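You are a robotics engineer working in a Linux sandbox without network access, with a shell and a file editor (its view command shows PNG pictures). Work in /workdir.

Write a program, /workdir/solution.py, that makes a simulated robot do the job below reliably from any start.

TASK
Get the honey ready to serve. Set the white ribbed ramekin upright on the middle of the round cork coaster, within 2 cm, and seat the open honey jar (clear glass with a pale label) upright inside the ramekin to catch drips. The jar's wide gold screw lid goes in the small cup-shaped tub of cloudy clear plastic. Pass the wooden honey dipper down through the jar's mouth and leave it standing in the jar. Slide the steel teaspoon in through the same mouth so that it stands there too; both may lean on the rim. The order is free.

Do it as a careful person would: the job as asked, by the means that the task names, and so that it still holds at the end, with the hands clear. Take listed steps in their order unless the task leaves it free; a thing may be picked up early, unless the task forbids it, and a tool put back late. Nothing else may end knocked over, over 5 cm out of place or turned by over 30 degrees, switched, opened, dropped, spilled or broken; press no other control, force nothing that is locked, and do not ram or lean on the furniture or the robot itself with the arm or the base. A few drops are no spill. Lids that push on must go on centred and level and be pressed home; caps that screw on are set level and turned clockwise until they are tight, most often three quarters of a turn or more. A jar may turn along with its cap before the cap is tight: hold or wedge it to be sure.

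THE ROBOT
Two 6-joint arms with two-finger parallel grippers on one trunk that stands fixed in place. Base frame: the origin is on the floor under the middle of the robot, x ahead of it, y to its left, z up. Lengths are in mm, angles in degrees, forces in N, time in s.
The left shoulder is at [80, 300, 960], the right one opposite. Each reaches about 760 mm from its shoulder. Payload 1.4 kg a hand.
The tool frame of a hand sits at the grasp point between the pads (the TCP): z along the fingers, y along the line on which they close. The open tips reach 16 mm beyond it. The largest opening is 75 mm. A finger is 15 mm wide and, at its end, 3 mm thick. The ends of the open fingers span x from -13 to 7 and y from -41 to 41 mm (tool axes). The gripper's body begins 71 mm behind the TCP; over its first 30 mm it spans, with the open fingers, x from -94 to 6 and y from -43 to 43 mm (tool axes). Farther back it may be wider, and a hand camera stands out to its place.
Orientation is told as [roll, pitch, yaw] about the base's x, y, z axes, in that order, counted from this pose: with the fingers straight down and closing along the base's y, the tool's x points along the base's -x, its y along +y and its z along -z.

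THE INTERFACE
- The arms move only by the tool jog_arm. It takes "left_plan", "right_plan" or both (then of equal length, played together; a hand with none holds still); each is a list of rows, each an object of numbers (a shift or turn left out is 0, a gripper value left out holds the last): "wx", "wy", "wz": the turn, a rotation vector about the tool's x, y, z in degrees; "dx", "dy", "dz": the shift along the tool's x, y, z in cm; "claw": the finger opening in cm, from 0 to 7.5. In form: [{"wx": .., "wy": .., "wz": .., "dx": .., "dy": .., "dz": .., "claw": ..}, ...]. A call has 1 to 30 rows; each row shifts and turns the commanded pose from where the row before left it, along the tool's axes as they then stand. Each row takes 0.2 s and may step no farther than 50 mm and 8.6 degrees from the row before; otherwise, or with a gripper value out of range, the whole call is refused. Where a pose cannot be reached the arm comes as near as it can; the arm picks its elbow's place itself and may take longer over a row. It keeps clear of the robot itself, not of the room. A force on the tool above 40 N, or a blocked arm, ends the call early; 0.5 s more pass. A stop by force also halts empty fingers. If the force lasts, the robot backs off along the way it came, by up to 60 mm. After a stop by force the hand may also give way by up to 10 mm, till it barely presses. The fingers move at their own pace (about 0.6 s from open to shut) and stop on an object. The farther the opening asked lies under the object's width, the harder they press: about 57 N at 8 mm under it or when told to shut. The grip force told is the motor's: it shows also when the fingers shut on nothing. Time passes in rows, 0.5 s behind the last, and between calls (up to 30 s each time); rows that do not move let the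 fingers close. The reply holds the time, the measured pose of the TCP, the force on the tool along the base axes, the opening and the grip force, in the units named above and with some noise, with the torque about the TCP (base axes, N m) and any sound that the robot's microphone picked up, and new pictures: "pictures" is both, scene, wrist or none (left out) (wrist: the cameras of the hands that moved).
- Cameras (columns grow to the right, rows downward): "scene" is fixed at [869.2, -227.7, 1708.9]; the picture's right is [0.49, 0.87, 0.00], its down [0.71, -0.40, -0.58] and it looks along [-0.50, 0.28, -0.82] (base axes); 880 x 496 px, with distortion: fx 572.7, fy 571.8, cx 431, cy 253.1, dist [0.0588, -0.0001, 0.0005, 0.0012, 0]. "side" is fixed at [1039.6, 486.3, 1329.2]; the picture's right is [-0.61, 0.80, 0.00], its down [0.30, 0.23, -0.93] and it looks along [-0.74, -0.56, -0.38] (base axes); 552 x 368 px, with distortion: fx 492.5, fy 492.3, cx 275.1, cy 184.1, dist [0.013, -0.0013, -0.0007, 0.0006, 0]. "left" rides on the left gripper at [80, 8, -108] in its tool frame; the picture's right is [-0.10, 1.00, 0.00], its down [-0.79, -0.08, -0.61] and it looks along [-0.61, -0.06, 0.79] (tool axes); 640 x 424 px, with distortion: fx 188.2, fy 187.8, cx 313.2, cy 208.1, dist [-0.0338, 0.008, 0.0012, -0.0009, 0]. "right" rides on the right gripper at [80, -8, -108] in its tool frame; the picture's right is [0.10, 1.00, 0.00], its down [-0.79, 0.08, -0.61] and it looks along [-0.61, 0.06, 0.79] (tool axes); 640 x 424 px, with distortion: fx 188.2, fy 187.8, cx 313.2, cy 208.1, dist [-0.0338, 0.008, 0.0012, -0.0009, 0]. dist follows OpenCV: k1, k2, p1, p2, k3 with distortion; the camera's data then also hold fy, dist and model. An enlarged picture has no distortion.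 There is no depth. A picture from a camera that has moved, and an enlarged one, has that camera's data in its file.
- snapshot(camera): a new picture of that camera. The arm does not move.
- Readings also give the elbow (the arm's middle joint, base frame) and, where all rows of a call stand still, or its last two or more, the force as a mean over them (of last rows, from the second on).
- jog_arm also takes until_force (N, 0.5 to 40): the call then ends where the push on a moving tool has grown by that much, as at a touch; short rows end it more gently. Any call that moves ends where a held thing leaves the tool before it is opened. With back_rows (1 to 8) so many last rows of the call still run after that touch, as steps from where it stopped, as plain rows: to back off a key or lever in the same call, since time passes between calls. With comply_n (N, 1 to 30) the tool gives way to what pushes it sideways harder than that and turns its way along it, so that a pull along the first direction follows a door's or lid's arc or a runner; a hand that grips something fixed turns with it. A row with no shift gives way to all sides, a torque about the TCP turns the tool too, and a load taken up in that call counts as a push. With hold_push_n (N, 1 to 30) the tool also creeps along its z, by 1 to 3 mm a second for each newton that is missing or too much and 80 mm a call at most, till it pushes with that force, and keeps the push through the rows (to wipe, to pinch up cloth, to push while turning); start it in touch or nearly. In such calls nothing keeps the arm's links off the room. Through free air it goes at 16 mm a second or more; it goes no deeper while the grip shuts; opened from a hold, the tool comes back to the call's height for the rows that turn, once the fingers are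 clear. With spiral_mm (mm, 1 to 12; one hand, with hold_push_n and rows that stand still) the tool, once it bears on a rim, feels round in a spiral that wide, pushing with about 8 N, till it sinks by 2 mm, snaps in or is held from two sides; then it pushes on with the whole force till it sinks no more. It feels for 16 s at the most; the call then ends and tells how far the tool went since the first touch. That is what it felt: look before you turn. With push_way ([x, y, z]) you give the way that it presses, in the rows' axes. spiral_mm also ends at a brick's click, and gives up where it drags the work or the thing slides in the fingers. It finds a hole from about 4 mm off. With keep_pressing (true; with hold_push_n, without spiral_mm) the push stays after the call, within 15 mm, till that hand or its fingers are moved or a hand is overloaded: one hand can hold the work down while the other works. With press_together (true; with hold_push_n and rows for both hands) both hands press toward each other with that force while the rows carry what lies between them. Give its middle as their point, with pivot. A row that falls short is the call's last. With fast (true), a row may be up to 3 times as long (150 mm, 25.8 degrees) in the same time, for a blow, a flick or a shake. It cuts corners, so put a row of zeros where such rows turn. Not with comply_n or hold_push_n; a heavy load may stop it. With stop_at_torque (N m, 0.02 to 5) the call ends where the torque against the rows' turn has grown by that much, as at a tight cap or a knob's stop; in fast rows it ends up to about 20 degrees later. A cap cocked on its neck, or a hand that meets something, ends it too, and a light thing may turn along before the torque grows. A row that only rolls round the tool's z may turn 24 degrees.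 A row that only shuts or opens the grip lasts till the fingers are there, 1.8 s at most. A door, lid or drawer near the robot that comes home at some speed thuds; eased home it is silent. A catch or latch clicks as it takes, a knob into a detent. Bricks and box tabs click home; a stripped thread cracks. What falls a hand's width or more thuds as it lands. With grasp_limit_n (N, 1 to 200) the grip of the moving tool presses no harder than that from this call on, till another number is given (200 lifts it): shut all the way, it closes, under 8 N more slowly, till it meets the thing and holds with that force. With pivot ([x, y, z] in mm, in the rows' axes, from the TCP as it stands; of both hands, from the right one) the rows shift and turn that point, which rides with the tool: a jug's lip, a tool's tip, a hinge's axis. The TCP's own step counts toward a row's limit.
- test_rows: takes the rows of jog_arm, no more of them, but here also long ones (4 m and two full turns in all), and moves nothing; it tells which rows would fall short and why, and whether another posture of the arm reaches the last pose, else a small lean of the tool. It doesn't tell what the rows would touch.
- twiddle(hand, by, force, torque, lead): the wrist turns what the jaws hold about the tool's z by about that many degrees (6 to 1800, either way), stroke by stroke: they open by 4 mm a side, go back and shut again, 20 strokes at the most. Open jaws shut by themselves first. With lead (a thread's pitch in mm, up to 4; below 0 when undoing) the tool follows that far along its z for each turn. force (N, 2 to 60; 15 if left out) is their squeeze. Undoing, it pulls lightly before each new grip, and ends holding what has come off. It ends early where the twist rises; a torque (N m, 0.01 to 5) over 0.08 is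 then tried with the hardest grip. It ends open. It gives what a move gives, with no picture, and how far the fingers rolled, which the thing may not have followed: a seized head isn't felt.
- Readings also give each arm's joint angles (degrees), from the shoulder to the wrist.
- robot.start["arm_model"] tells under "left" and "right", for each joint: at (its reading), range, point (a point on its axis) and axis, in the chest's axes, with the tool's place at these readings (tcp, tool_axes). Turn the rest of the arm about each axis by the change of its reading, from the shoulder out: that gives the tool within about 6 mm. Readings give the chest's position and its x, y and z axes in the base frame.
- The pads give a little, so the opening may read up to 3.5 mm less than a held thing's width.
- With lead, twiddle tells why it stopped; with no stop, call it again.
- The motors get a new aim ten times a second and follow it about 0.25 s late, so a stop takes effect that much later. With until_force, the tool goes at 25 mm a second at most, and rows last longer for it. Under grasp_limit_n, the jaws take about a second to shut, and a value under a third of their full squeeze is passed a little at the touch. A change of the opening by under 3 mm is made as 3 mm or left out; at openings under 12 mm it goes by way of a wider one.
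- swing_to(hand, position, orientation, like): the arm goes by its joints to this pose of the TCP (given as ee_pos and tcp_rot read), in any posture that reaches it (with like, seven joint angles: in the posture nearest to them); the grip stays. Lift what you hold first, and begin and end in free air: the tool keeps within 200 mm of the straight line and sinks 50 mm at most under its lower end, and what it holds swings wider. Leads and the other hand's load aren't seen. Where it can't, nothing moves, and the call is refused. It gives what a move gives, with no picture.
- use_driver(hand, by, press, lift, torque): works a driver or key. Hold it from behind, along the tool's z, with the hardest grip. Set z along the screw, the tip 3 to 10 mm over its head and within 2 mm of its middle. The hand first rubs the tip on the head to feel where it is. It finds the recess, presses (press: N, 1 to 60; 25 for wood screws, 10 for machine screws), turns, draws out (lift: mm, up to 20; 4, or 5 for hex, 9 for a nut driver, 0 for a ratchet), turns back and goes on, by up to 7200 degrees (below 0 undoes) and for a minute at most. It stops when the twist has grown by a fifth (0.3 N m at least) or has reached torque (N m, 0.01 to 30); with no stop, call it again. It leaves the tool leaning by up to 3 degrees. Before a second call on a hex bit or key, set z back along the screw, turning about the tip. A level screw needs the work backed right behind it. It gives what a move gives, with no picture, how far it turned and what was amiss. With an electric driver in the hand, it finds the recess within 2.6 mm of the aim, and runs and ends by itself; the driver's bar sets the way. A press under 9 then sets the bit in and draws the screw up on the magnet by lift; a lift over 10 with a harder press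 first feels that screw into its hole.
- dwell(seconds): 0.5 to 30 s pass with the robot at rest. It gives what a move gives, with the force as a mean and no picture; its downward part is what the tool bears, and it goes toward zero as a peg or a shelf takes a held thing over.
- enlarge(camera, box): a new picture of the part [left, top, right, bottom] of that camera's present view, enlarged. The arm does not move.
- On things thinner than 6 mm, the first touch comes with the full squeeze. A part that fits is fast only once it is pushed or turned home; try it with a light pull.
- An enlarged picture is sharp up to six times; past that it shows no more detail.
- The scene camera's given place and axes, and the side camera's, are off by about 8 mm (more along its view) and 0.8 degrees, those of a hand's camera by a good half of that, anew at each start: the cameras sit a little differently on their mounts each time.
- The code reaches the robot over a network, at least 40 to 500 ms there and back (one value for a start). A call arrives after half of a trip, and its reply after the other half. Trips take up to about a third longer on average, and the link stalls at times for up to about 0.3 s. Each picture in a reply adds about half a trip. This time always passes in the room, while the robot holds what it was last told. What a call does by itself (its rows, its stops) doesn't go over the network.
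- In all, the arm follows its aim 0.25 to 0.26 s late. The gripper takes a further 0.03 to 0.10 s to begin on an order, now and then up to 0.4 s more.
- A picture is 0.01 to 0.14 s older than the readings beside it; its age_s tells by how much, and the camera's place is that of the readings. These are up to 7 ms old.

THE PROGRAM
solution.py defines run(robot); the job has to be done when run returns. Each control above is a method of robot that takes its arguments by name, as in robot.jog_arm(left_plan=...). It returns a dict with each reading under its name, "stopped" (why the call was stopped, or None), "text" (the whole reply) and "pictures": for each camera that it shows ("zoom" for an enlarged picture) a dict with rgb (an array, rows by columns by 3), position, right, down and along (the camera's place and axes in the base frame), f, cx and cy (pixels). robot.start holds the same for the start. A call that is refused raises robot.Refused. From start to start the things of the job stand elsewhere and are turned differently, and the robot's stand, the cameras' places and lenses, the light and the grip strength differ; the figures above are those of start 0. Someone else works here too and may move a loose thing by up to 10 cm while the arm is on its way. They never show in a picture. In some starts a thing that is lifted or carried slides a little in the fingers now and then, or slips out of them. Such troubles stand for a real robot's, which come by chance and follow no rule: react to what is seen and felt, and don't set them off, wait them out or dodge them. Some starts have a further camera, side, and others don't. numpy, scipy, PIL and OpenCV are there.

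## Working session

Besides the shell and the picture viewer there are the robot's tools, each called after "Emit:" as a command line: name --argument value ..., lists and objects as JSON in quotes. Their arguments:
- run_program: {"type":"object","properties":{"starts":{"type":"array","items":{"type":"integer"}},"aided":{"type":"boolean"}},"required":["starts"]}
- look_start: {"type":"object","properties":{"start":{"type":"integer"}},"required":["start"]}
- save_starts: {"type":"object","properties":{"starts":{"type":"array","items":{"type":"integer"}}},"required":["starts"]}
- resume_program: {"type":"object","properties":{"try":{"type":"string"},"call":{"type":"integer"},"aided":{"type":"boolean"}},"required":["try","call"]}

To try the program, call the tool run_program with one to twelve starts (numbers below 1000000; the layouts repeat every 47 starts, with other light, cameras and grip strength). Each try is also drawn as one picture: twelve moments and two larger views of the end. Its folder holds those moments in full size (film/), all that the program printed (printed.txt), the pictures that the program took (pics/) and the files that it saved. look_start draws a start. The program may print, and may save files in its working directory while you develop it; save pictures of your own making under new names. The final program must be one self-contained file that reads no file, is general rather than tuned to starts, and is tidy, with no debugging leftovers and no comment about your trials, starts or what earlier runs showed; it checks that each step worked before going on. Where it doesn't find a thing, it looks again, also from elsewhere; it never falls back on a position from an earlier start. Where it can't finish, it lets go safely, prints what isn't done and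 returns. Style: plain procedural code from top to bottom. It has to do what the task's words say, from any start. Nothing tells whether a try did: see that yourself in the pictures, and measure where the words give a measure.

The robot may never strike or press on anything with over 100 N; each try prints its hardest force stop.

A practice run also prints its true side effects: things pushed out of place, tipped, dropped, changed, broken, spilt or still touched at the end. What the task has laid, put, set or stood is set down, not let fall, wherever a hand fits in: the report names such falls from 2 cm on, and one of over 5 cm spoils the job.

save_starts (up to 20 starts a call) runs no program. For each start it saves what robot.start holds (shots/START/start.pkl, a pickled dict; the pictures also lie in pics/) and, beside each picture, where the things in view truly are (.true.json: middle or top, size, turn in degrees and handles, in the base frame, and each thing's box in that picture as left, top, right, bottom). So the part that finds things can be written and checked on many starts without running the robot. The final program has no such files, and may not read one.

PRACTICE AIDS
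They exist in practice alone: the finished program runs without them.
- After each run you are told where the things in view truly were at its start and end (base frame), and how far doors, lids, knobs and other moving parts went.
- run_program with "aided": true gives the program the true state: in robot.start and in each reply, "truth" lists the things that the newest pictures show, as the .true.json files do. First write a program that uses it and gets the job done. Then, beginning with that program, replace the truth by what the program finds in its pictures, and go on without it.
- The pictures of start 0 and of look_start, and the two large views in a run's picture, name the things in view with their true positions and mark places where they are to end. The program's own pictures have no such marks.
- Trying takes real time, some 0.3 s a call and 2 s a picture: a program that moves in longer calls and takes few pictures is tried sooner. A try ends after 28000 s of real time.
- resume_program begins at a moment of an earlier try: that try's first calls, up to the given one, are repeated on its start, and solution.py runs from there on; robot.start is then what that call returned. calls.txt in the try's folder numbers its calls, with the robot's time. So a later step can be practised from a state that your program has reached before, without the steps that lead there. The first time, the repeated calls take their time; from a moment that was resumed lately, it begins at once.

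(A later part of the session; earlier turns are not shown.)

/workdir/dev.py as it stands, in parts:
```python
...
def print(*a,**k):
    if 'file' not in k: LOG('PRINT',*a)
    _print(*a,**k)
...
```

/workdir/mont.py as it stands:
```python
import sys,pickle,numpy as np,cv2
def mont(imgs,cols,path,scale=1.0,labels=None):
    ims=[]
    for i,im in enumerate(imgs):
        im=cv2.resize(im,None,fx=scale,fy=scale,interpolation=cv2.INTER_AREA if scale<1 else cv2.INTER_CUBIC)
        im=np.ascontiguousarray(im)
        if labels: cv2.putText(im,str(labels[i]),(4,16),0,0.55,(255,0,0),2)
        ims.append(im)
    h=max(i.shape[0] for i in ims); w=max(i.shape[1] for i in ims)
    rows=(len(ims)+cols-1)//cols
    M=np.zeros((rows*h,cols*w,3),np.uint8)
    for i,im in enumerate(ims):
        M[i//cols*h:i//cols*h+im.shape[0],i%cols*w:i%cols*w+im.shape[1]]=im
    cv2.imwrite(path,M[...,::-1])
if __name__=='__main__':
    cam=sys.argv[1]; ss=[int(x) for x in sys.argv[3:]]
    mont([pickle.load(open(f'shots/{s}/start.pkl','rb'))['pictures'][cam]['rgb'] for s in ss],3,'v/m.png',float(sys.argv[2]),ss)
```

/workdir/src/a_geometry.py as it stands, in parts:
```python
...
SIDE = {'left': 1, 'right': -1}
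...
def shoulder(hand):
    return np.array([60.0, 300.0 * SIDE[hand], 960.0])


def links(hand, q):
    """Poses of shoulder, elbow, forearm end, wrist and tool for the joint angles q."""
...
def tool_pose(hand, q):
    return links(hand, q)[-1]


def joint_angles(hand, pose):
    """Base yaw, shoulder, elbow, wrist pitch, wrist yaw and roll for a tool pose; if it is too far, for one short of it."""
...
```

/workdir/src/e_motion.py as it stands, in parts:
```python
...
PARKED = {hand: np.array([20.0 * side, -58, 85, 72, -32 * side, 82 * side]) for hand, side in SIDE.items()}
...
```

```bash
cd /workdir; cat src/g_finding.py src/h_planning.py
```

```text
# ---------------------------------------------------------------- finding the things

# Scores from which a close picture counts as showing a thing; the easiest things come first.
SHOWS = {'coaster': 0.66, 'dipper': 0.55, 'lid': 0.6, 'ramekin': 0.6, 'jar': 0.48, 'spoon': 0.6, 'tub': 0.47}
SHOWS_AT_HOME = {'ramekin': 0.4, 'jar': 0.3, 'lid': 0.2, 'dipper': 0.2, 'spoon': 0.1}
OFF_CENTRE = {'ramekin': 17, 'jar': 8, 'lid': 18, 'dipper': 25, 'spoon': 25}
INTO = {'ramekin': 'coaster', 'jar': 'ramekin', 'lid': 'tub', 'dipper': 'jar', 'spoon': 'jar'}
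WORK_LOW, WORK_HIGH = np.array([310.0, -480.0]), np.array([830.0, 520.0])
WORK_AREA = np.array([(x, y, COUNTER + z) for x in (330, 800) for y in (-430, 480) for z in (0, 90)])
HAND_BOX = [150, 20, 480, 238]  # the part of a hand's picture that shows the counter and the fingertips


def fixed_cameras(job):
    return [camera for camera in job.mount if camera not in SIDE]


def rise_of(name, pose):
    return pose[2, 3] - on_counter(name, 0, 0)[2, 3]


def spot(view, name, pose, reach):
    """The best (pose, score) for a thing at rest within reach of this pose."""
    if view is None:
        return pose, 0.0
    return likely_places(view, name, pose[:2, 3] - reach, pose[:2, 3] + reach, 2, rise_of(name, pose))[0]


def put_on_map(job, name, pose):
    """Notes a thing's new place, which earlier sightings say nothing about."""
    job.places[name] = pose
    job.mark.pop(name, None)


def forget(job, name):
    job.places.pop(name, None)
    job.mark.pop(name, None)
    job.done.discard(name)


def is_free(job, name, pose):
    """Whether a thing can be at this place: no other is there, and close looks have not shown it empty twice."""
    if sum(other == name and length(place - pose[:3, 3]) < 15 for other, place in job.empty) > 1:
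        return False
    return clearance(job, np.eye(4), thing_balls(name, pose), (name, 'counter')) > -12


def search(job, name, views):
    """Looks for a thing all over the counter in these views, and then closely at the likeliest places."""
    places = [(score, view, pose) for view in views for pose, score in likely_places(view, name, WORK_LOW, WORK_HIGH, 7)]
    places = sorted((place for place in places if is_free(job, name, place[2])), key=lambda place: -place[0])
    best, best_score = None, SHOWS[name]
    for _, view, pose in places[:5]:
        view = take_view(job, view['camera'], surroundings(name, pose, 35))
        pose, score = spot(view, name, pose, 25)
        if score > best_score and is_free(job, name, pose):
            best, best_score = (view, name, pose), score
        if best_score > max(SHOWS[name], 0.62):
            break
    if best:
        put_on_map(job, *best[1:])
        note_sighting(job, *best)
    return best is not None


def sight_all(job, view, reach):
    """Notes where a view shows each thing that is on the map."""
    for name in job.mark:
        pose, score = spot(view, name, job.places[name], reach)
        if score > SHOWS[name]:
            note_sighting(job, view, name, pose)
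    if job.sightings:
        calibrate(job)


def look_round(job, hand, target):
    """Has a hand look at a point from three sides: to calibrate the arm, and for things not yet found."""
    views = []
    for yaw, tilt, roll, back in ((0, 45, 0, 240), (-15, 45, -55, 215), (15, 55, 55, 230)):
        for farther in range(0, 200, 30):
            pose = shift(target) @ hand_pose(heading(target - shoulder(hand)) + yaw, tilt + farther / 10) @ spin(Z, roll)
            pose = pose @ shift(-35, 0, -back - farther)
            if joint_room(joint_angles(hand, pose)) > 8 and clearance(job, pose, hand_balls(75)) > 40:
                swing(job, hand, joint_angles(hand, pose))
                views.append(take_view(job, hand, [target], HAND_BOX))
                sight_all(job, views[-1], 30 if sum(s[0] == hand for s in job.sightings) > 3 else 75)
                views[-1]['pose'] = camera_pose(job, hand, views[-1]['q'])
                for name in SHOWS:
                    if name not in job.places:
                        search(job, name, views[-1:])
                break
    if views:
        measure_fingers(job, hand, views)
    park(job, hand)


def look_at(job, camera, name, reach):
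    """Looks closely at a thing at rest and corrects its place. Returns how far that moved it, or None if unseen."""
    before = job.places[name]
    view = take_view(job, camera, surroundings(name, before, reach + 10))
    if view and name == 'coaster' and 'ramekin' in job.done:
        view = without(view, 'ramekin', job.places['ramekin'])
    pose, score = spot(view, name, before, reach)
    if score < 0.62 * SHOWS[name]:
        return None
    moved = length(pose[:3, 3] - before[:3, 3])
    if moved > 8:
        put_on_map(job, name, pose)
    if camera in SIDE or name not in job.mark:
        job.places[name] = pose
        note_sighting(job, view, name, pose)
        calibrate(job)
        view['pose'] = camera_pose(job, camera, view['q'])
        job.places[name] = refine([view], name, pose, [3, 3, 0, 0, 0, 1.5 * (name in UTENSILS)])[0]
    return moved


def views_at_seat(job, name, pose, busy=None):
    """Views of a thing at or over its destination, each set right by where it shows the destination."""
    seat, views, missed = INTO[name], [], 0
    place = job.places[seat]
    for camera in job.mount:
        view = camera != busy and take_view(job, camera, np.concatenate([surroundings(name, pose, 25), surroundings(seat, place, 25)]))
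        if view:
            rest = without(view, name, pose)
            there, score = spot(rest, seat, place, 30 if camera in SIDE else 12)
            if score > 0.55 * SHOWS[seat]:
                views.append({**view, 'pose': shift((place - there)[:3, 3]) @ view['pose']})
            else:
                missed += share(rest, 'clear', np.eye(4), thing_balls(seat, place)[:, :3]) > 0.6
    if busy and missed and not views:
        raise Mishap(f'the {seat} is no longer where it was')
    return views


def standing_poses(jar, name):
    """The ways in which a utensil can stand in the jar."""
    feet = [(0, 0)] + [(r * np.cos(a), r * np.sin(a)) for r in (7, 14, 21) for a in np.arange(0, 2 * np.pi, 7 / r)]
    foot, side = np.array(feet)[:, None], np.radians(np.arange(0, 360, 8))[:, None]
    across = 20 * np.hstack([np.cos(side), np.sin(side)]) - foot
    poses = shift(foot[..., 0], foot[..., 1], FLOOR['jar'] + 1) @ spin(Z, heading(across))
    poses = poses @ spin(Y, 180 + np.degrees(np.arctan2(length(across), 90))) @ shift(0, 0, -70)
    return (jar @ poses[..., None, :, :] @ spin(Z, np.arange(0, 360, 45 if name == 'spoon' else 360))).reshape(-1, 4, 4)


def is_home(job, name):
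    """Whether the fixed cameras show a thing at its destination; if so, the map gets its pose there."""
    if INTO[name] not in job.places:
        return False
    seat = job.places[INTO[name]]
    pose = shift(UP * (74 if name in UTENSILS else FLOOR[INTO[name]])) @ seat
    views = views_at_seat(job, name, pose) if name in UTENSILS else []
    views = views or [view for camera in fixed_cameras(job) if (view := take_view(job, camera, surroundings(name, pose, 50)))]
    if not views:
        return False
    if name in UTENSILS:
        poses = standing_poses(seat, name)
        pose = poses[sum(match(view, name, poses, 1.5) for view in views).argmax()]
    spread = {'ramekin': [6, 6, 0, 0, 0, 0], 'jar': [3, 3, 0, 0, 0, 0], 'lid': [3, 3, 6, 10, 10, 0]}.get(name, [2, 2, 1, 2, 2, 8])
    pose, score = refine(views, name, pose, spread, 10, 3, 0.004)
    if score > SHOWS_AT_HOME[name] and length((middle(name, pose) - seat[:3, 3])[:2]) < OFF_CENTRE[name]:
        if name not in job.done or name not in job.mark or length((pose - job.places[name])[:3, 3]) > 4:
            put_on_map(job, name, pose)
        return True
    return False


# ---------------------------------------------------------------- planning grasps

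# For each thing: the opening to take it with, the grip force and the opening read when it is held.
OPENING = {'ramekin': 34, 'jar': 75, 'lid': 75, 'dipper': 28, 'spoon': 26}
GRIP_FORCE = {'ramekin': 50, 'jar': 40, 'lid': 22, 'dipper': 35, 'spoon': 35}
HELD_WIDTH = {'ramekin': (3, 11), 'jar': (47, 59), 'lid': (54, 63), 'dipper': (3, 12), 'spoon': (1, 11)}
HOVER = {'ramekin': 22, 'jar': 50, 'lid': 10, 'dipper': 106, 'spoon': 106}  # height above its goal to come in at
# Places on a handle: x, z, how far beyond the grasp point it then lies, and the sideways lean that the grip bears.
HANDLE = {'dipper': [(0, -45, 11, 10), (0, 5, 8, 14)], 'spoon': [(3.5, -45, 12, 6), (-1.5, -15, 8, 12), (-6, 12, 4, 9)]}
LIFT, BACK = 25, 55
NO_WAY = 1e4


def tip_drop(tilt):
    """How far the fingertips reach below the grasp point."""
    return 16 * np.cos(np.radians(tilt)) + 6 * np.sin(np.radians(tilt))


def grasps(name):
    """Tool poses, in a thing's own frame, to take it by, and what each costs."""
    if name == 'ramekin':  # by its wall
        found = [(shift(0, y, 39) @ hand_pose(0, tilt), ((tilt - 45) / 10) ** 2) for y in (-41, 41) for tilt in range(33, 61, 3)]
    elif name == 'jar':  # by its neck
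        found = [(shift(0, 0, 79 + tip_drop(tilt)) @ hand_pose(0, tilt), ((tilt - 58) / 12) ** 2) for tilt in range(44, 80, 4)]
    elif name == 'lid':  # across its sides
        found = [(shift(-6, 0, 2 + tip_drop(tilt)) @ hand_pose(0, tilt), ((tilt - 38) / 12) ** 2) for tilt in range(20, 50, 4)]
    else:  # by the handle, with the fingertips
        found = [(shift(x, 0, z) @ spin(Z, roll) @ spin(Y, 90 + lean) @ spin(Z, flip) @ shift(0, 0, -deep),
                  (roll / bearable) ** 2 + (lean / 20) ** 2 + (z > -40))
                 for x, z, deep, bearable in HANDLE[name]
                 for roll in (-34, -24, -16, -8, 0, 8, 16, 24, 34) if abs(roll) < 3 * bearable
                 for lean in range(-40, 41, 10) for flip in (0, 180)]
    return np.array([pose for pose, _ in found]), np.array([cost for _, cost in found])


def turned(pose):
    """A round thing's pose in all its turns."""
    return pose[..., None, :, :] @ spin(Z, np.arange(0, 360, 6.0))


def reach_cost(job, hand, name, tools, lift, touching=()):
    """How awkward these tool poses are, with the way up from them and the way back."""
    poses = np.stack([tools, shift(UP * lift) @ tools, tools @ shift(0, 0, -BACK)])
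    q = joint_angles(hand, poses)
    room = joint_room(q).min(0)
    cost = (np.maximum(16 - room, 0) / 5) ** 2 + np.maximum(5 - room, 0) ** 2 + (q[0, ..., 4] / 30) ** 2 + (q[0, ..., 5] / 100) ** 2
    cost[room < 1] = NO_WAY
    able = cost < NO_WAY
    if able.any():
        balls = hand_balls(OPENING[name])
        finger_gap = clearance(job, poses[:, able], balls[:-len(BODY)], (name, 'counter', *touching)).min(0)
        body_gap = clearance(job, poses[:, able], BODY, (name,)).min(0)
        cost[able] += (np.maximum(12 - finger_gap, 0) / 5) ** 2 + (np.maximum(28 - body_gap, 0) / 9) ** 2
        cost[able] += NO_WAY * ((finger_gap < 2) | (body_gap < 6))
    return cost


def goals(job, name, hand):
    """Poses in which a hand could let a thing go at its destination, and what each costs."""
    seat = job.places[INTO[name]][:3, 3]
    if name == 'lid':  # the fingers are too wide for the tub and stay just above its rim
        tilts = np.array([0, 8, 16, 24, 32])
        poses = turned(shift(seat + UP * (HEIGHT['tub'] + 9)))[:, None] @ spin(Y, -tilts)
        return poses.reshape(-1, 4, 4), np.tile((tilts / 12) ** 2, len(poses))
    seat = shift(seat + UP * FLOOR[INTO[name]])
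    if name not in UTENSILS:
        return turned(seat), np.zeros(len(turned(seat)))
    toward = heading(seat[:3, 3] - shoulder(hand))
    if name == 'dipper':  # head to one side and handle to the other, as the spoon's hand will come at it
        other = 'left' if job.places.get('spoon', seat)[1, 3] > 0 else 'right'
        toward = heading(seat[:3, 3] - shoulder(other)) + 90 * SIDE[other]
    leans = np.array([8, 14, 20] if name == 'dipper' else [0, 6])
    poses = turned(seat @ spin(Z, toward) @ shift(leans, 0, 0) @ spin(Y, 180 - leans) @ shift(0, 0, -70))
    return poses.reshape(-1, 4, 4), np.repeat(((leans - leans.mean()) / 6) ** 2, poses.shape[1])


def goal_cost(job, hand, name, poses, held):
    """Cost of bringing a thing, held by these grasps, to these poses at its destination."""
    return reach_cost(job, hand, name, poses[:, None] @ held, HOVER[name], () if name in UTENSILS else (INTO[name],))


def ways_to_take(job, name, starts):
    """Cost of taking a thing straight to its destination, for each hand, start and grasp."""
    held, dislike = grasps(name)
    costs = []
    for hand in SIDE:
        poses, extra = goals(job, name, hand)
        onward = (goal_cost(job, hand, name, poses, held) + extra[:, None]).min(0) + dislike
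        cost = np.full((len(starts), len(held)), NO_WAY)
        useful = onward < NO_WAY
        cost[:, useful] = reach_cost(job, hand, name, starts[:, None] @ held[useful], LIFT) + onward[useful]
        costs.append(cost)
    return np.array(costs)


def free_places(job, name):
    """Poses in which a thing could be put down on bare counter, among the things as they first stood."""
    x, y = (a.ravel() for a in np.meshgrid(np.arange(WORK_LOW[0], WORK_HIGH[0], 30), np.arange(WORK_LOW[1], WORK_HIGH[1], 30)))
    poses = on_counter(name, x[:, None], y[:, None], np.arange(0, 360, 20.0) if name in UTENSILS else 0).reshape(-1, 4, 4)
    balls = thing_balls(name, np.eye(4))
    gap = np.minimum(clearance(job, poses, balls, (name, 'counter')), 45)
    keep = (overhang(job, apply(poses, balls[:, :3])).max(-1) < 0) & (gap > 20)
    poses, gap = poses[keep], gap[keep]
    floor = ([[7, y, z] for y in (-25, 0, 25) for z in range(-80, 81, 20)] if name in UTENSILS else
             [[r * np.cos(a), r * np.sin(a), 0] for r in (20, 40, 60) for a in np.arange(12) * np.pi / 6])
    bare = np.max([sample(view['bare'], *pixels(view, poses, floor)) for view in job.overviews], axis=0).mean(-1)
    here = length(poses[:, :3, 3] - job.places[name][:3, 3])
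    return poses[bare > 0.85], (((45 - gap) / 12) ** 2 + 20 * (1 - bare) + here / 200)[bare > 0.85]


def plan(job, name):
    """The best way to move a thing on: to its destination, or else to where it can be taken better."""
    held, dislike = grasps(name)
    starts = job.places[name][None] if name in UTENSILS else turned(job.places[name])
    cost = ways_to_take(job, name, starts)
    stop = None
    if cost.min() > 9:
        stops, extra = free_places(job, name)
        stops = stops[:, None] if name in UTENSILS else turned(stops)
        onward = ways_to_take(job, name, stops.reshape(-1, 4, 4)).min((0, 2)).reshape(stops.shape[:2]).min(1) + extra
        if onward.min(initial=NO_WAY) < NO_WAY:  # a place from which it has to be moved once more is better than none
            onward = np.minimum(onward, extra + np.min([length(stops[:, 0, :3, 3] - shoulder(hand)) for hand in SIDE], axis=0) / 10)
        order, count = np.argsort(onward), 70 if name in UTENSILS else 8
        best = np.concatenate([order[:count], order[count::len(order) // count + 1]])
        stops, onward = stops[best].reshape(-1, 4, 4), np.repeat(onward[best], stops.shape[1])
        put = np.array([reach_cost(job, hand, name, stops[:, None] @ held, LIFT) + 2 * onward[:, None] for hand in SIDE])
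        take = np.array([reach_cost(job, hand, name, starts[:, None] @ held, LIFT) for hand in SIDE])
        via = take + put.min(1, keepdims=True, initial=NO_WAY) + dislike
        if via.min() < min(2 * cost.min() - 10, NO_WAY):
            cost = via
            h, _, g = np.unravel_index(cost.argmin(), cost.shape)
            stop = stops[put[h, :, g].argmin()]
    h, s, g = np.unravel_index(cost.argmin(), cost.shape)
    return SimpleNamespace(name=name, hand=list(SIDE)[h], grasp=inverse(job.places[name]) @ starts[s] @ held[g],
                           held=held[g], stop=stop, cost=cost.min())
```

```bash
cd /workdir; cat src/i_handling.py src/j_job.py; cat dev.py; cat t11.py; cat lib.py; cat lg.sh
```

```text
# ---------------------------------------------------------------- picking up and putting down

NOSE = {name: [0, 0, 60 * (name in UTENSILS), 1] for name in INTO}  # the part that goes in first
JAR_INSIDE = np.array([(4, 32), (62, 32), (78, 25.5), (84, 24), (96, 24), (99, 60)]).T  # height and radius
UTENSIL_BALLS = {
    'dipper': np.array([(0, 0, z, r) for r, z in WALLS['dipper'][:-2]] + [(0, 0, z, 4) for z in (-46, -14, 3)]),
    'spoon': np.array([(x, side * r, z, 1) for x, (r, z) in zip(SPOON_ARCH, WALLS['spoon']) for side in (-1, 1)]
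                      + [(2, 0, 38, 4), (3, 0, 48, 4), (1, 0, 58, 4)]),
}


def holds(job, hand):
    return job.held is not None and HELD_WIDTH[job.held][0] < job.reply[hand + '_width'] < HELD_WIDTH[job.held][1]


def tip_height(pose, opening):
    """Height of the lowest fingertip corner above the counter."""
    return apply(pose, np.array([(x, y * opening / 2, 16) for x in (-8, 6) for y in (-1, 1)]))[:, 2].min() - COUNTER


def see_in_hand(job, hand):
    """Makes sure that the thing is still held; the hand's own camera tells how a utensil sits in the fingers."""
    if not holds(job, hand):
        raise Mishap(f'the {job.held} is not in the fingers')
    if job.held in UTENSILS:
        pose = tool(job, hand)
        view, pinch = take_view(job, hand, surroundings(job.held, pose @ job.in_hand, 40)), pose @ shift(FINGERTIPS)
        slips = spin(Y, np.arange(-90, 91, 3.0))[:, None] @ shift(np.arange(-20, 21, 4.0)[:, None] * job.in_hand[:3, Z])
        poses = pinch @ slips.reshape(-1, 4, 4) @ shift(-FINGERTIPS) @ job.in_hand
        guesses = pose @ job.in_hand, poses[match(view, job.held, poses, 2).argmax()]
        seen, score = max((refine([view], job.held, guess, [4, 1.5, 3, 5, 4, 3], 10, 2, 0.004, pinch) for guess in guesses),
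                          key=lambda fit: fit[1])
        if score > 0.6:
            job.in_hand = inverse(pose) @ seen


def sight_target(job, step):
    """Brings the hand up to a thing, and has its own camera tell exactly where the thing is."""
    name, hand, back = step.name, step.hand, BACK
    steeper = max(angle_between((job.places[name] @ step.grasp)[:3, Z], -UP) - 52, 0)  # so that the camera looks down on it
    for _ in range(4):
        travel(job, hand, job.places[name] @ step.grasp @ spin(Y, steeper) @ shift(0, 0, -back))
        moved = look_at(job, hand, name, 40)
        if moved is None and back > BACK:
            job.empty.append((name, job.places[name][:3, 3]))
            forget(job, name)
            raise Mishap(f'the {name} is no longer where it was')
        if moved is None:
            back += 45
        elif moved > 25:
            raise Mishap(f'the {name} has moved')
        elif moved < 8:
            break
    if steeper or back > BACK:
        settle(job, hand, job.places[name] @ step.grasp @ shift(0, 0, -BACK), 4)


def pick_up(job, step):
    name, hand = step.name, step.hand
    set_fingers(job, hand, OPENING[name])
    sight_target(job, step)
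    goal = job.places[name] @ step.grasp
    if name in ('ramekin', 'jar'):
        settle(job, hand, goal @ shift(0, 0, -35), 2.5)
        settle(job, hand, goal, 2.0, slack=2.5)
    else:  # flat things are taken with the fingertips on the counter
        goal = shift(-UP * tip_height(goal, OPENING[name])) @ goal
        settle(job, hand, shift(UP * 22) @ goal, 1.5, FINGERTIPS)
        if touch_down(job, hand, goal, FINGERTIPS) > 8:
            raise Mishap(f'the fingers met something above the {name}')
    set_fingers(job, hand, 0, GRIP_FORCE[name])
    job.held, job.taken_at = name, tool(job, hand)
    job.in_hand = inverse(job.taken_at) @ job.places[name]
    if not holds(job, hand):
        raise Mishap(f'the fingers missed the {name}')
    settle(job, hand, shift(UP * LIFT) @ job.taken_at, 6)
    see_in_hand(job, hand)


def let_go(job, hand, opening):
    """Eases off, opens the fingers and backs away."""
    glide(job, hand, shift(UP * -3) @ tool(job, hand))
    if job.held in job.places:
        put_on_map(job, job.held, tool(job, hand) @ job.in_hand)
    job.held = None
    for _ in range(3):
        width = set_fingers(job, hand, opening)
        if width > opening - 4:
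            break
        set_fingers(job, hand, max(width - 4, 0), 5)  # caught inside a rim
        settle(job, hand, shift(UP * 12) @ tool(job, hand), 5)
    settle(job, hand, tool(job, hand) @ shift(0, 0, -BACK), 10)


def set_down(job, hand, goal):
    """Puts the held thing on the counter, with the hand in this pose."""
    name = job.held
    travel(job, hand, shift(UP * LIFT) @ goal)
    touch_down(job, hand, goal)
    let_go(job, hand, OPENING[name])
    put_on_map(job, name, on_counter(name, *job.places[name][:2, 3], heading(job.places[name][:3, Z]) * (name in UTENSILS)))


def line_up(job, hand):
    """Corrects where the held thing hangs from how the other cameras see it over its destination. Returns by how much."""
    name, pose = job.held, tool(job, hand) @ job.in_hand
    views = views_at_seat(job, name, pose, hand)
    seen, score = refine(views, name, pose, [6, 6, 3, 3, 3, 3], 12, 3, 0.005) if views else (pose, 0)
    if score < 0.25:
        return 0.0
    job.in_hand = inverse(tool(job, hand)) @ seen
    return length((seen - pose)[:3] @ NOSE[name])


def way_in(job, hand):
    """The pose in which to let the held thing go at its destination, and the slope of the way to it."""
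    name, held = job.held, inverse(job.in_hand)
    poses, extra = goals(job, name, hand)
    cost = goal_cost(job, hand, name, poses, held[None])[:, 0] + extra
    if cost.min() >= NO_WAY:
        raise Mishap(f'the {name} cannot be brought to its place as it is held')
    pose = poses[cost.argmin()]
    if name not in UTENSILS:
        return pose, UP
    tip, balls = shift(pose[:3] @ [0, 0, 70, 1]), UTENSIL_BALLS[name]
    others = ('counter', *(other for other in job.places if other == name or other not in UTENSILS))
    spread = np.array([10, 10, 0, 4, 4, 15, 6, 6] if name == 'spoon' else [3, 3, 0, 2, 2, 5, 3, 3])

    def path(v):
        return tip @ twist(v[..., :6]) @ inverse(tip) @ pose, pose[:3, Z] / pose[2, Z] + (v[..., [6, 7, 2]] - v[..., :3]) / 70

    def score(v, _):
        end, way = path(v)
        poses = shift(np.linspace(0, 100, 14)[:, None, None] * way) @ end
        p = apply(inverse(job.places['jar']) @ poses, balls[:, :3])
        wall = (np.interp(p[..., 2], *JAR_INSIDE) - length(p[..., :2]) - balls[:, 3]).min((0, 2))
        other = clearance(job, poses, balls, others).min(0)
        awkward = reach_cost(job, hand, name, end @ held, HOVER[name])
        return -8 * np.exp(-wall / 3) - 4 * np.exp(-other / 3) - awkward / 5 - 0.1 * length(v / (spread + 1e-6)) ** 2

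    return path(climb(score, spread, 10, 2))


def nose_miss(job, hand, pose):
    """How far the held thing's nose is from where it would be in this pose."""
    return (pose - tool(job, hand) @ job.in_hand)[:3] @ NOSE[job.held]


def hover(job, hand, pose):
    """Brings the held thing into a pose just over its destination. Returns whether it has got there."""
    name, planned = job.held, job.in_hand
    travel(job, hand, shift(UP * 6) @ pose @ inverse(planned))
    see_in_hand(job, hand)
    for _ in range(4):
        if angle_between(planned[:3, Z], job.in_hand[:3, Z]) > 14 and name in UTENSILS:
            return False
        settle(job, hand, pose @ inverse(job.in_hand), 2, job.in_hand[:3] @ NOSE[name])
        if line_up(job, hand) < 3:
            break
    settle(job, hand, pose @ inverse(job.in_hand), 1.2, job.in_hand[:3] @ NOSE[name])
    return length(nose_miss(job, hand, pose)[:2]) < 3.5


def go_down(job, hand, end, way):
    """Lowers the held thing into its last pose. Returns whether it has got there; if not, it is lifted again."""
    name = job.held
    goal, nose = end @ inverse(job.in_hand), job.in_hand[:3] @ NOSE[name]
    if name == 'lid':
        settle(job, hand, goal, 1.5, nose, 2.5)
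        return holds(job, hand)
    height = touch_down(job, hand, goal, nose, way)
    see_in_hand(job, hand)
    if height < 10 and length(nose_miss(job, hand, end)) < 20:
        return True
    glide(job, hand, shift(way * HOVER[name]) @ goal)
    see_in_hand(job, hand)
    return False


def deliver(job, hand):
    """Brings the held thing to its destination and lets it go there."""
    name = job.held
    for _ in range(4):
        end, way = way_in(job, hand)
        if hover(job, hand, shift(way * HOVER[name]) @ end) and go_down(job, hand, end, way):
            let_go(job, hand, OPENING[name])
            job.done.add(name)
            return
    raise Mishap(f'the {name} does not go down into its place')


def withdraw(job, hand):
    """Parks a hand. What it still holds goes back to where it was taken from, or else onto whatever lies below."""
    for attempt in range(4):
        try:
            if holds(job, hand) and attempt < 2:
                set_down(job, hand, job.taken_at)
            elif holds(job, hand):
                touch_down(job, hand, shift(UP * (job.taken_at - tool(job, hand))[2, 3]) @ tool(job, hand))
                let_go(job, hand, OPENING[job.held])
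            elif job.held:
                forget(job, job.held)
                set_fingers(job, hand, OPENING[job.held])
                job.held = None
            if attempt < 3 and clearance(job, tool(job, hand), hand_balls(job.reply[hand + '_width'])) < 15:
                glide(job, hand, tool(job, hand) @ shift(0, 0, -BACK))
            return park(job, hand)
        except (Mishap, job.robot.Refused) as mishap:
            print(f'While drawing back: {mishap}.')
            restart_command(job, hand)
    raise Mishap(f'the {hand} arm cannot draw back')


# ---------------------------------------------------------------- the job

ORDER = ('lid', 'ramekin', 'jar', 'dipper', 'spoon')
SECTORS = [(hand, np.array([x, SIDE[hand] * y, COUNTER])) for x, y in ((520, 250), (620, 60), (430, 60)) for hand in SIDE]
MOST_TURNS = 7  # for one thing


def new_job(robot):
    job = SimpleNamespace(robot=robot, reply=robot.start, arm={}, places={}, done=set(), empty=[], overviews=[], known_counter=None,
                          held=None, in_hand=None, taken_at=None, mark={}, marks=[], sightings=[],
                          joint_error={hand: np.zeros(6) for hand in SIDE}, finger_shift={hand: np.zeros(3) for hand in SIDE})
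    job.mount = {camera: (inverse(read_pose(robot.start, camera)) if camera in SIDE else np.eye(4)) @ stated_pose(picture)
                 for camera, picture in robot.start['pictures'].items()}
    job.camera_error = {camera: np.zeros(6) for camera in job.mount}
    return job


def get_ready(job):
    """Draws the arms back, finds the things, and calibrates cameras and arms on them."""
    for hand in SIDE:
        restart_command(job, hand)
        pose = tool(job, hand)
        glide(job, hand, shift(-35, 0, max(COUNTER + 100 - pose[2, 3], 0)) @ pose, 25)
        park(job, hand)
    job.overviews = [take_view(job, camera, WORK_AREA) for camera in fixed_cameras(job)]
    for name in SHOWS:
        search(job, name, job.overviews[:1])
    for view in job.overviews[1:]:
        sight_all(job, view, 30)
    centre = np.mean([pose[:3, 3] for pose in job.places.values()] or [[*(WORK_LOW + WORK_HIGH) / 2, COUNTER]], axis=0)
    for hand in SIDE:
        look_round(job, hand, centre + [0, 30 * SIDE[hand], 0])
    survey(job)
    footprints = [thing_balls(name, pose)[:, :2] for name, pose in job.places.items()]
    if not footprints:
        raise Mishap('none of the things is to be seen')
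    job.known_counter = ConvexHull(np.concatenate(footprints)).equations


def is_ready(job, name):
    """Whether a thing's destination is in its own final place."""
    return INTO[name] in (job.done if INTO[name] in INTO else job.places)


def survey(job):
    """With the arms parked, checks that each thing is where the map has it, and looks for those that are not."""
    job.overviews = [take_view(job, camera, WORK_AREA) for camera in fixed_cameras(job)]
    for name in ('coaster', 'lid', 'tub', 'ramekin', 'jar', *UTENSILS):
        if name == 'tub' and name in job.places and ('lid' in job.done or 'lid' not in job.places):
            continue  # the tub is known by the lid in it
        if name in job.done:
            if is_ready(job, name) and is_home(job, name):
                continue
            forget(job, name)
        elif name in job.places and any(look_at(job, camera, name, 25) is not None for camera in fixed_cameras(job)):
            continue
        if not search(job, name, job.overviews) and name not in job.places and name in INTO:
            if is_ready(job, name) and is_home(job, name):
                job.done.add(name)
    for hand, target in SECTORS:
        if len(job.places) < len(SHOWS):
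            look_round(job, hand, target)


def next_step(job, turns):
    """A plan for the first thing that can be moved on; one that keeps failing waits for the others."""
    for name in sorted(ORDER, key=lambda name: turns[name] // 4):
        if name in job.places and name not in job.done and is_ready(job, name) and turns[name] < MOST_TURNS:
            step = plan(job, name)
            if step.cost < NO_WAY:
                turns[name] += 1
                return step
    return None


def carry_out(job, step):
    try:
        pick_up(job, step)
        if step.stop is None:
            deliver(job, step.hand)
        else:
            set_down(job, step.hand, step.stop @ step.held)
    except Mishap as mishap:
        print(f'Trying again: {mishap}.')
    withdraw(job, step.hand)


def run(robot):
    job, turns = new_job(robot), dict.fromkeys(ORDER, 0)
    try:
        get_ready(job)
        while step := next_step(job, turns):
            carry_out(job, step)
            survey(job)
    except (Mishap, robot.Refused) as trouble:
        print(f'Giving up: {trouble}.')
    for name in ORDER:
        if name not in job.done:
            print(f'Not done: the {name} is not at the {INTO[name]}.')


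# ======== dev wrapper (never part of the final program)
import pickle, time, traceback
np.set_printoptions(precision=1, suppress=True, linewidth=200)
TN={'ramekin':'ramekin','coaster':'coaster','jar':'honey jar','lid':'lid','tub':'clear plastic tub','dipper':'honey dipper','spoon':'teaspoon'}
DEV=SimpleNamespace(f=None,truth={},job=None,n=0,calls=0,views=[],t0=time.time(),depth=0)
def LOG(*a):
    if DEV.f is None: DEV.f=open('log.txt','w')
    t=DEV.job.reply.get('time_s',0) if DEV.job else 0
    print(f'[{DEV.calls:3d} {t:4.0f}]',*[round(float(x),2) if isinstance(x,(float,np.floating)) else x for x in a],file=DEV.f,flush=True)
def _truth(r):
    for o in r.get('truth') or []:
        for n in TN:
            if o['name']==TN[n] and 'centre' in o and 'size' in o: DEV.truth[n]=o
def TRUE(n): return np.array(DEV.truth[n]['centre']) if n in DEV.truth else np.full(3,np.nan)
def ERR(n,pose): return middle(n,pose)-TRUE(n)
class _Robot:
    def __init__(s,robot): s.r=robot; s.start=robot.start; s.Refused=robot.Refused; _truth(robot.start)
    def __getattr__(s,k):
        def call(**a):
            r=getattr(s.r,k)(**a); DEV.calls+=1; _truth(r)
            if k=='enlarge': DEV.pic=r['pictures']['zoom']
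            if 'out of reach' in r.get('text',''): LOG('REACH',[l[-60:] for l in r['text'].split('\n') if 'out of reach' in l])
            if r.get('stopped'): LOG('STOPPED',r['stopped'])
            if 'ound' in r.get('text','') or 'thud' in r.get('text',''): LOG('SOUND',[l for l in r['text'].split('\n') if 'ound' in l or 'thud' in l][:2])
            return r
        return call
def wrap(name,after=None,before=None):
    f=globals()[name]
    def g(*a,**k):
        if a and isinstance(a[0],SimpleNamespace): DEV.job=a[0]
        b=before(*a,**k) if before else None
        r=f(*a,**k)
        if after:
            try: after(r,b,*a,**k)
            except Exception as e: LOG('logfail',name,repr(e))
        return r
    globals()[name]=g
def _view(r,b,job,camera,points,box=None):
    if r is None: return
    import inspect
    who=[f.function for f in inspect.stack()[2:8] if f.function!='g'][0]
    DEV.views.append(dict(call=DEV.calls,who=who,camera=camera,pose=r['pose'].copy(),q=r['q'],target=np.mean(points,axis=0),
        jpg=cv2.imencode('.png',DEV.pic['rgb'])[1],f=DEV.pic['f'],cx=DEV.pic['cx'],cy=DEV.pic['cy'],clear=np.packbits(r['clear']>0.5),
        places={n:p.copy() for n,p in job.places.items()},held=job.held,in_hand=job.in_hand,tools={h:tool(job,h) for h in SIDE},
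        width={h:job.reply[h+'_width'] for h in SIDE},truth=dict(DEV.truth),done=set(job.done)))
wrap('take_view',_view)
def _map(job): return ' '.join(f"{n[:3]}{ERR(n,p)[:2]}" for n,p in job.places.items())
wrap('search',lambda r,b,job,name,views:LOG('search',name,views[0]['camera'],r,DEV.spots[-1:],ERR(name,job.places[name]) if r else ''))
wrap('look_round',lambda r,b,job,hand,t:LOG('look_round',hand,'je',job.joint_error[hand],'fs',job.finger_shift[hand],'n',sum(s[0]==hand for s in job.sightings),_map(job)))
wrap('look_at',lambda r,b,job,camera,name,*a:LOG('look_at',camera,name,DEV.spots[-1],'moved',r,'err',ERR(name,job.places[name])))
wrap('plan',lambda r,b,job,name:LOG('PLAN',name,r.hand,'cost',r.cost,'tilt',angle_between((job.places[name]@r.grasp)[:3,Z],-UP),'held',r.held[:3,3],'stop',None if r.stop is None else r.stop[:2,3]))
wrap('settle',lambda r,b,job,hand,goal,within=1.5,point=(0,0,0),slack=4:LOG(' settle',DEV.calls-b,'miss',shortfall(job,hand,goal,point),'trim',job.arm[hand].trim[1:4]),lambda *a,**k:DEV.calls)
wrap('touch_down',lambda r,b,job,hand,goal,point=(0,0,0),way=UP:LOG(' touch',DEV.calls-b,'at',r,'miss',shortfall(job,hand,goal,point),'F',np.array(job.reply[hand+'_contact_force'])),lambda *a,**k:DEV.calls)
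wrap('set_fingers',lambda r,b,job,hand,o,force=200:LOG(' fingers',o,'->',r,job.reply[hand+'_grip_force']))
def _held(job,hand):
    P=tool(job,hand)@job.in_hand; n=job.held
    return 'err',ERR(n,P),'tilt',angle_between(P[:3,Z],UP),DEV.truth.get(n,{}).get('tilt'),'w',job.reply[hand+'_width']
DEV.score=0
def _sc(r,b,*a,**k): DEV.score=r[1]
wrap('refine',_sc)
def _spot(r,b,view,name,*a): DEV.spots.append(f'{name[:3]}{r[1]:.2f}')
DEV.spots=[]; wrap('spot',_spot)
wrap('see_in_hand',lambda r,b,job,hand:LOG(' in_hand',DEV.score,'change',untwist(inverse(b)@job.in_hand),*_held(job,hand)) if job.held in UTENSILS else None,lambda job,hand:job.in_hand.copy())
def _lu(r,b,job,hand):
    P=tool(job,hand)@job.in_hand; n=job.held
    LOG(' line_up',r,'score',DEV.score,'pre',b,'relerr',ERR(n,P)-ERR(INTO[n],job.places[INTO[n]]),'tilt',angle_between(P[:3,Z],UP),DEV.truth.get(n,{}).get('tilt'))
wrap('line_up',_lu,lambda job,hand:ERR(job.held,tool(job,hand)@job.in_hand)-ERR(INTO[job.held],job.places[INTO[job.held]]))
wrap('views_at_seat',lambda r,b,job,name,pose,busy=None:LOG('  seat',*DEV.spots[b:],*[f"{v['camera']}{(v['pose']-camera_pose(job,v['camera'],v['q']))[:2,3]}" for v in r]),lambda *a,**k:len(DEV.spots))
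def _after(r,b,job,hand,o):
    if b in UTENSILS and job.places[b][2,3]>950: take_view(job,hand,surroundings('spoon',shift(0,0,74)@job.places['jar'],45))
wrap('let_go',_after,lambda job,hand,o:job.held)
wrap('is_home',lambda r,b,job,n:LOG('home',n,r,DEV.score,'relerr',ERR(n,job.places[n])-ERR(INTO[n],job.places[INTO[n]]) if r else '','true rel',TRUE(n)-TRUE(INTO[n]),DEV.truth.get(n,{}).get('tilt')))
_print=print
def print(*a,**k):
    if 'file' not in k: LOG('PRINT',*a)
    _print(*a,**k)
wrap('way_in',lambda r,b,job,hand:LOG(' way_in tip',r[0][:3]@[0,0,70*(job.held in UTENSILS),1]-job.places[INTO[job.held]][:3,3],'axis',r[0][:3,Z]*100,'way',r[1]*100))
DEV.q=[]
wrap('drive',lambda r,b,job,hand,path:DEV.q.append((DEV.calls,hand,job.held,job.arm[hand].aim.copy(),job.arm[hand].lead.copy(),job.arm[hand].trim.copy(),joint_angles(hand,read_pose(job.reply,hand)),len(path))))
def _trim(r,b,job,hand,goal,point,gain):
    if gain==0.5: DEV.steps.append(shortfall(job,hand,goal,point)[:2].round(1).tolist()+[round((tool(job,hand)[2]@[*point,1])-900,1)])
wrap('trim',_trim); DEV.steps=[]
wrap('touch_down',lambda *a,**k:LOG('   steps',str(np.array(DEV.steps).tolist()).replace(',','')),lambda *a,**k:DEV.steps.clear())
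_ih=is_home; DEV.fh=set()
def _false(r,b,job):
    if not DEV.truth: return
    for n in ORDER:
        if n not in job.done and n in job.places and is_ready(job,n) and n not in ('lid','ramekin') and (n,'dipper' in job.done) not in DEV.fh:
            DEV.fh.add((n,'dipper' in job.done))
            keep=dict(job.places),dict(job.mark); LOG('falsehome:'); _ih(job,n); job.places,job.mark=keep
wrap('survey',_false)
_run=run
def run(robot):
    try: _run(_Robot(robot))
    except Exception: LOG(traceback.format_exc()); print('EXC',traceback.format_exc().strip().split('\n')[-1])
    finally:
        LOG('END real',time.time()-DEV.t0,'pics',len(DEV.views)); pickle.dump(DEV.views,open('views.pkl','wb')); pickle.dump(DEV.q,open('q.pkl','wb'))
from t6 import *
S=[]
for s in range(60):
    st=pickle.load(open(f'shots/{s}/start.pkl','rb')); S.append((layout(s),{c:np.array(p['position']) for c,p in st['pictures'].items()}))
def arm_balls(hand,q):
    *J,T=links(hand,q); b=hand_balls(75); P=[np.c_[apply(T,b[:,:3]),b[:,3]]]
    for a,c in zip(J,J[1:]): P.append(np.c_[np.linspace(a[:3,3],c[:3,3],9),np.full(9,42)])
    return np.concatenate(P)
st=pickle.load(open('shots/0/start.pkl','rb')); mount={h:inverse(read_pose(st,h))@stated_pose(st['pictures'][h]) for h in SIDE}
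M=np.array([middle(n,p) for L,C in S for n,p in L.items()]); rng=np.random.default_rng(0)
Cs=np.array([C['scene'] for L,C in S]); I=rng.integers(0,len(M),3000); J=rng.integers(0,60,3000); Mi,Cj=M[I],Cs[J]
tg=np.array([middle(n,p)*[1,1,0]+[0,0,z] for L,C in S for n,p in L.items() if n in('coaster','tub') for z in (900,1150)])
def ev(q0):
    Q={h:np.array(q0)*[sd,1,1,1,-sd,-sd] for h,sd in SIDE.items()}
    uv=[];el=[];own=0
    for h in SIDE:
        cam=tool_pose(h,Q[h])@mount[h]; v=apply(inverse(cam),tg); 
        if v[:,2].min()<100: return None
        uv.append(v[:,:2]/v[:,2:]*188+[313,208]); el.append(np.degrees(np.arcsin((cam[2,3]-970)/length(tg[::2]+[0,0,70]-cam[:3,3]))))
        b=hand_balls(75)[:24]; c=apply(inverse(mount[h]),b[:,:3]); r=v/length(v)[:,None]; t=r@c.T; own+=((length(c)**2-t**2)<(b[:,3]+6)**2).any(1).mean()
    uv=np.concatenate(uv); 
    if uv[:,0].min()<70 or uv[:,0].max()>570 or uv[:,1].min()<35 or uv[:,1].max()>390 or own>0.02: return None
    B=np.concatenate([arm_balls(h,Q[h]) for h in SIDE])
    if (np.abs(B[:,1])-B[:,3]).min()<170: return None
    r=(Mi-Cj)/length(Mi-Cj)[:,None]; d=B[None,:,:3]-Cj[:,None]; t=(d*r[:,None]).sum(-1); dist=np.sqrt(np.maximum((d*d).sum(-1)-t*t,0))
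    hid=((dist<B[:,3]+30)&(t>0)).any(1).mean(); T=tool_pose('left',Q['left'])
    return hid,np.mean(el),T[:3,3].round(),(T@mount['left'])[:3,3].round(),uv.min(0).round(),uv.max(0).round()
for q in ([12,-50,75,72,25,-85],[15,-50,75,75,25,-80],[20,-50,80,75,30,-80],[15,-50,70,78,25,-80],[20,-45,70,78,30,-85],[25,-45,75,75,35,-85],[25,-50,80,75,35,-80],[30,-45,75,75,40,-85]): print(q,ev(q))
print(ev([20,-58,85,72,32,-82]))
import pickle,json,glob,time,sys
for f in sorted(glob.glob('/workdir/src/[a-z]_*.py')): exec(compile(open(f).read(),f,'exec'))
from mont import mont
np.set_printoptions(precision=2,suppress=True,linewidth=200)
TN={'ramekin':'ramekin','coaster':'coaster','jar':'honey jar','lid':'lid','tub':'clear plastic tub','dipper':'honey dipper','spoon':'teaspoon'}
def nominal(p):
    T=shift(p['position']); T[:3,:3]=Rotation.from_matrix(np.array([p['right'],p['down'],p['along']]).T).as_matrix(); return T
def undist(p):
    if 'dist' not in p: return p
    K=np.array([[p['f'],0,p['cx']],[0,p['fy'],p['cy']],[0,0,1]]); K2=K.copy(); K2[1,1]=p['f']
    q=dict(p); q['rgb']=cv2.undistort(p['rgb'],K,np.array(p['dist']),None,K2); del q['dist']; return q
def tru(things,n):
    o=[o for o in things if o['name']==TN[n] and 'centre' in o and 'size' in o]
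    return on_counter(n,*o[0]['centre'][:2],o[0]['yaw']) if o else None
def draw(im,view,name,pose,col=(255,0,0),r=1):
    eye=inverse(pose)[:3]@view['pose'][:,3]
    if name!='spoon': pose=pose@spin(Z,np.degrees(np.arctan2(eye[1],eye[0])))
    for u,v in zip(*pixels(view,pose,outline(name,length(eye[:2]))[0])):
        if abs(u)<5e3 and abs(v)<5e3: cv2.circle(im,(int(round(u)),int(round(v))),r,col,-1)
    return im
def load(run):
    V=pickle.load(open(sorted(glob.glob(f'runs/{run}*/views.pkl'),key=len)[0],'rb'))
    return V
def mkview(d):
    rgb=cv2.imdecode(d['jpg'],1); v=make_view({'rgb':rgb,'f':d['f'],'cx':d['cx'],'cy':d['cy']},d['pose'],d['target'])
    v['clear']=np.unpackbits(d['clear'])[:rgb.shape[0]*rgb.shape[1]].reshape(rgb.shape[:2]).astype(np.float32); v.update(camera=d['camera'],q=d['q']); return v
def show(ds,cols=3,scale=0.6,marks=True,path='v/m.png'):
    ims=[];lab=[]
    for d in ds:
        v=mkview(d); im=v['rgb'].astype(np.uint8).copy()
        if marks:
            im[v['clear']<0.5]=im[v['clear']<0.5]*0.8+[0,0,50]
            for n,p in d['places'].items():
                if n!=d['held']: draw(im,v,n,p,(0,200,0))
            if d['held']:
                h=min(SIDE,key=lambda h:length((d['tools'][h]-shift(550,0,950))[:3,3])); draw(im,v,d['held'],d['tools'][h]@d['in_hand'])
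        s=scale*640/max(im.shape[:2]); ims.append(cv2.resize(im,None,fx=s,fy=s,interpolation=cv2.INTER_AREA)); lab.append(f"{d['call']} {d['who']} {d['camera']}")
    mont(ims,cols,path,1.0,lab)
#!/bin/bash
# lg.sh run-prefix [tail lines] [grep -v pattern]
grep -v '^ *File\|^    \|^$' runs/$1/log.txt | grep -v "${3:-zzzz}" | cut -c1-${4:-210} | tail -${2:-1000}
```

```bash
cd /workdir; ls runs | tail -8; ./lg.sh 024_start0 20; cat > t14.py <<'E'
from lib import *
for h,side in SIDE.items():
    q=PARKED[h]; P=tool_pose(h,q); print(h,q,joint_angles(h,P),P[:3,3],links(h,q)[3][:3,3]-shoulder(h))
E
python3 t14.py
```

```text
023_start5
023_start7
024_start0
024_start1
024_start21
024_start26
024_start5
024_start7
[  9   16] search coaster scene True ['coa0.84'] [-8.6 -8.7 -0. ]
[ 10   16] search dipper scene True ['dip0.92'] [-7.3 -7.5 -3.7]
[ 11   16] search lid scene True ['lid0.78'] [-5.6 -9.8  0. ]
[ 12   16] search ramekin scene True ['ram0.70'] [-7.2 -7.4 -0. ]
[ 13   16] search jar scene True ['jar0.73'] [-8.6 -7.9  0. ]
[ 14   16] search spoon scene True ['spo0.86'] [ -6.1 -12.6   0. ]
[ 15   16] search tub scene True ['tub0.86'] [-8.6 -9.6  0. ]
[ 15   16] PRINT Giving up: row 1 steps farther than a row can; nothing moved.
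[ 15   16] PRINT Not done: the lid is not at the tub.
[ 15   16] PRINT Not done: the ramekin is not at the coaster.
[ 15   16] PRINT Not done: the jar is not at the ramekin.
[ 15   16] PRINT Not done: the dipper is not at the jar.
[ 15   16] PRINT Not done: the spoon is not at the jar.
[ 15   16] END real 30.9 pics 9
left [ 20. -58.  85.  72. -32.  82.] [-160.    -19.11   90.23  189.88   32.    -98.  ] [ 160.43  281.3  1302.31] [-68.66 -24.99 373.92]
right [-20. -58.  85.  72.  32. -82.] [160.   -19.11  90.23 189.88 -32.    98.  ] [ 160.43 -281.3  1302.31] [-68.66  24.99 373.92]
```

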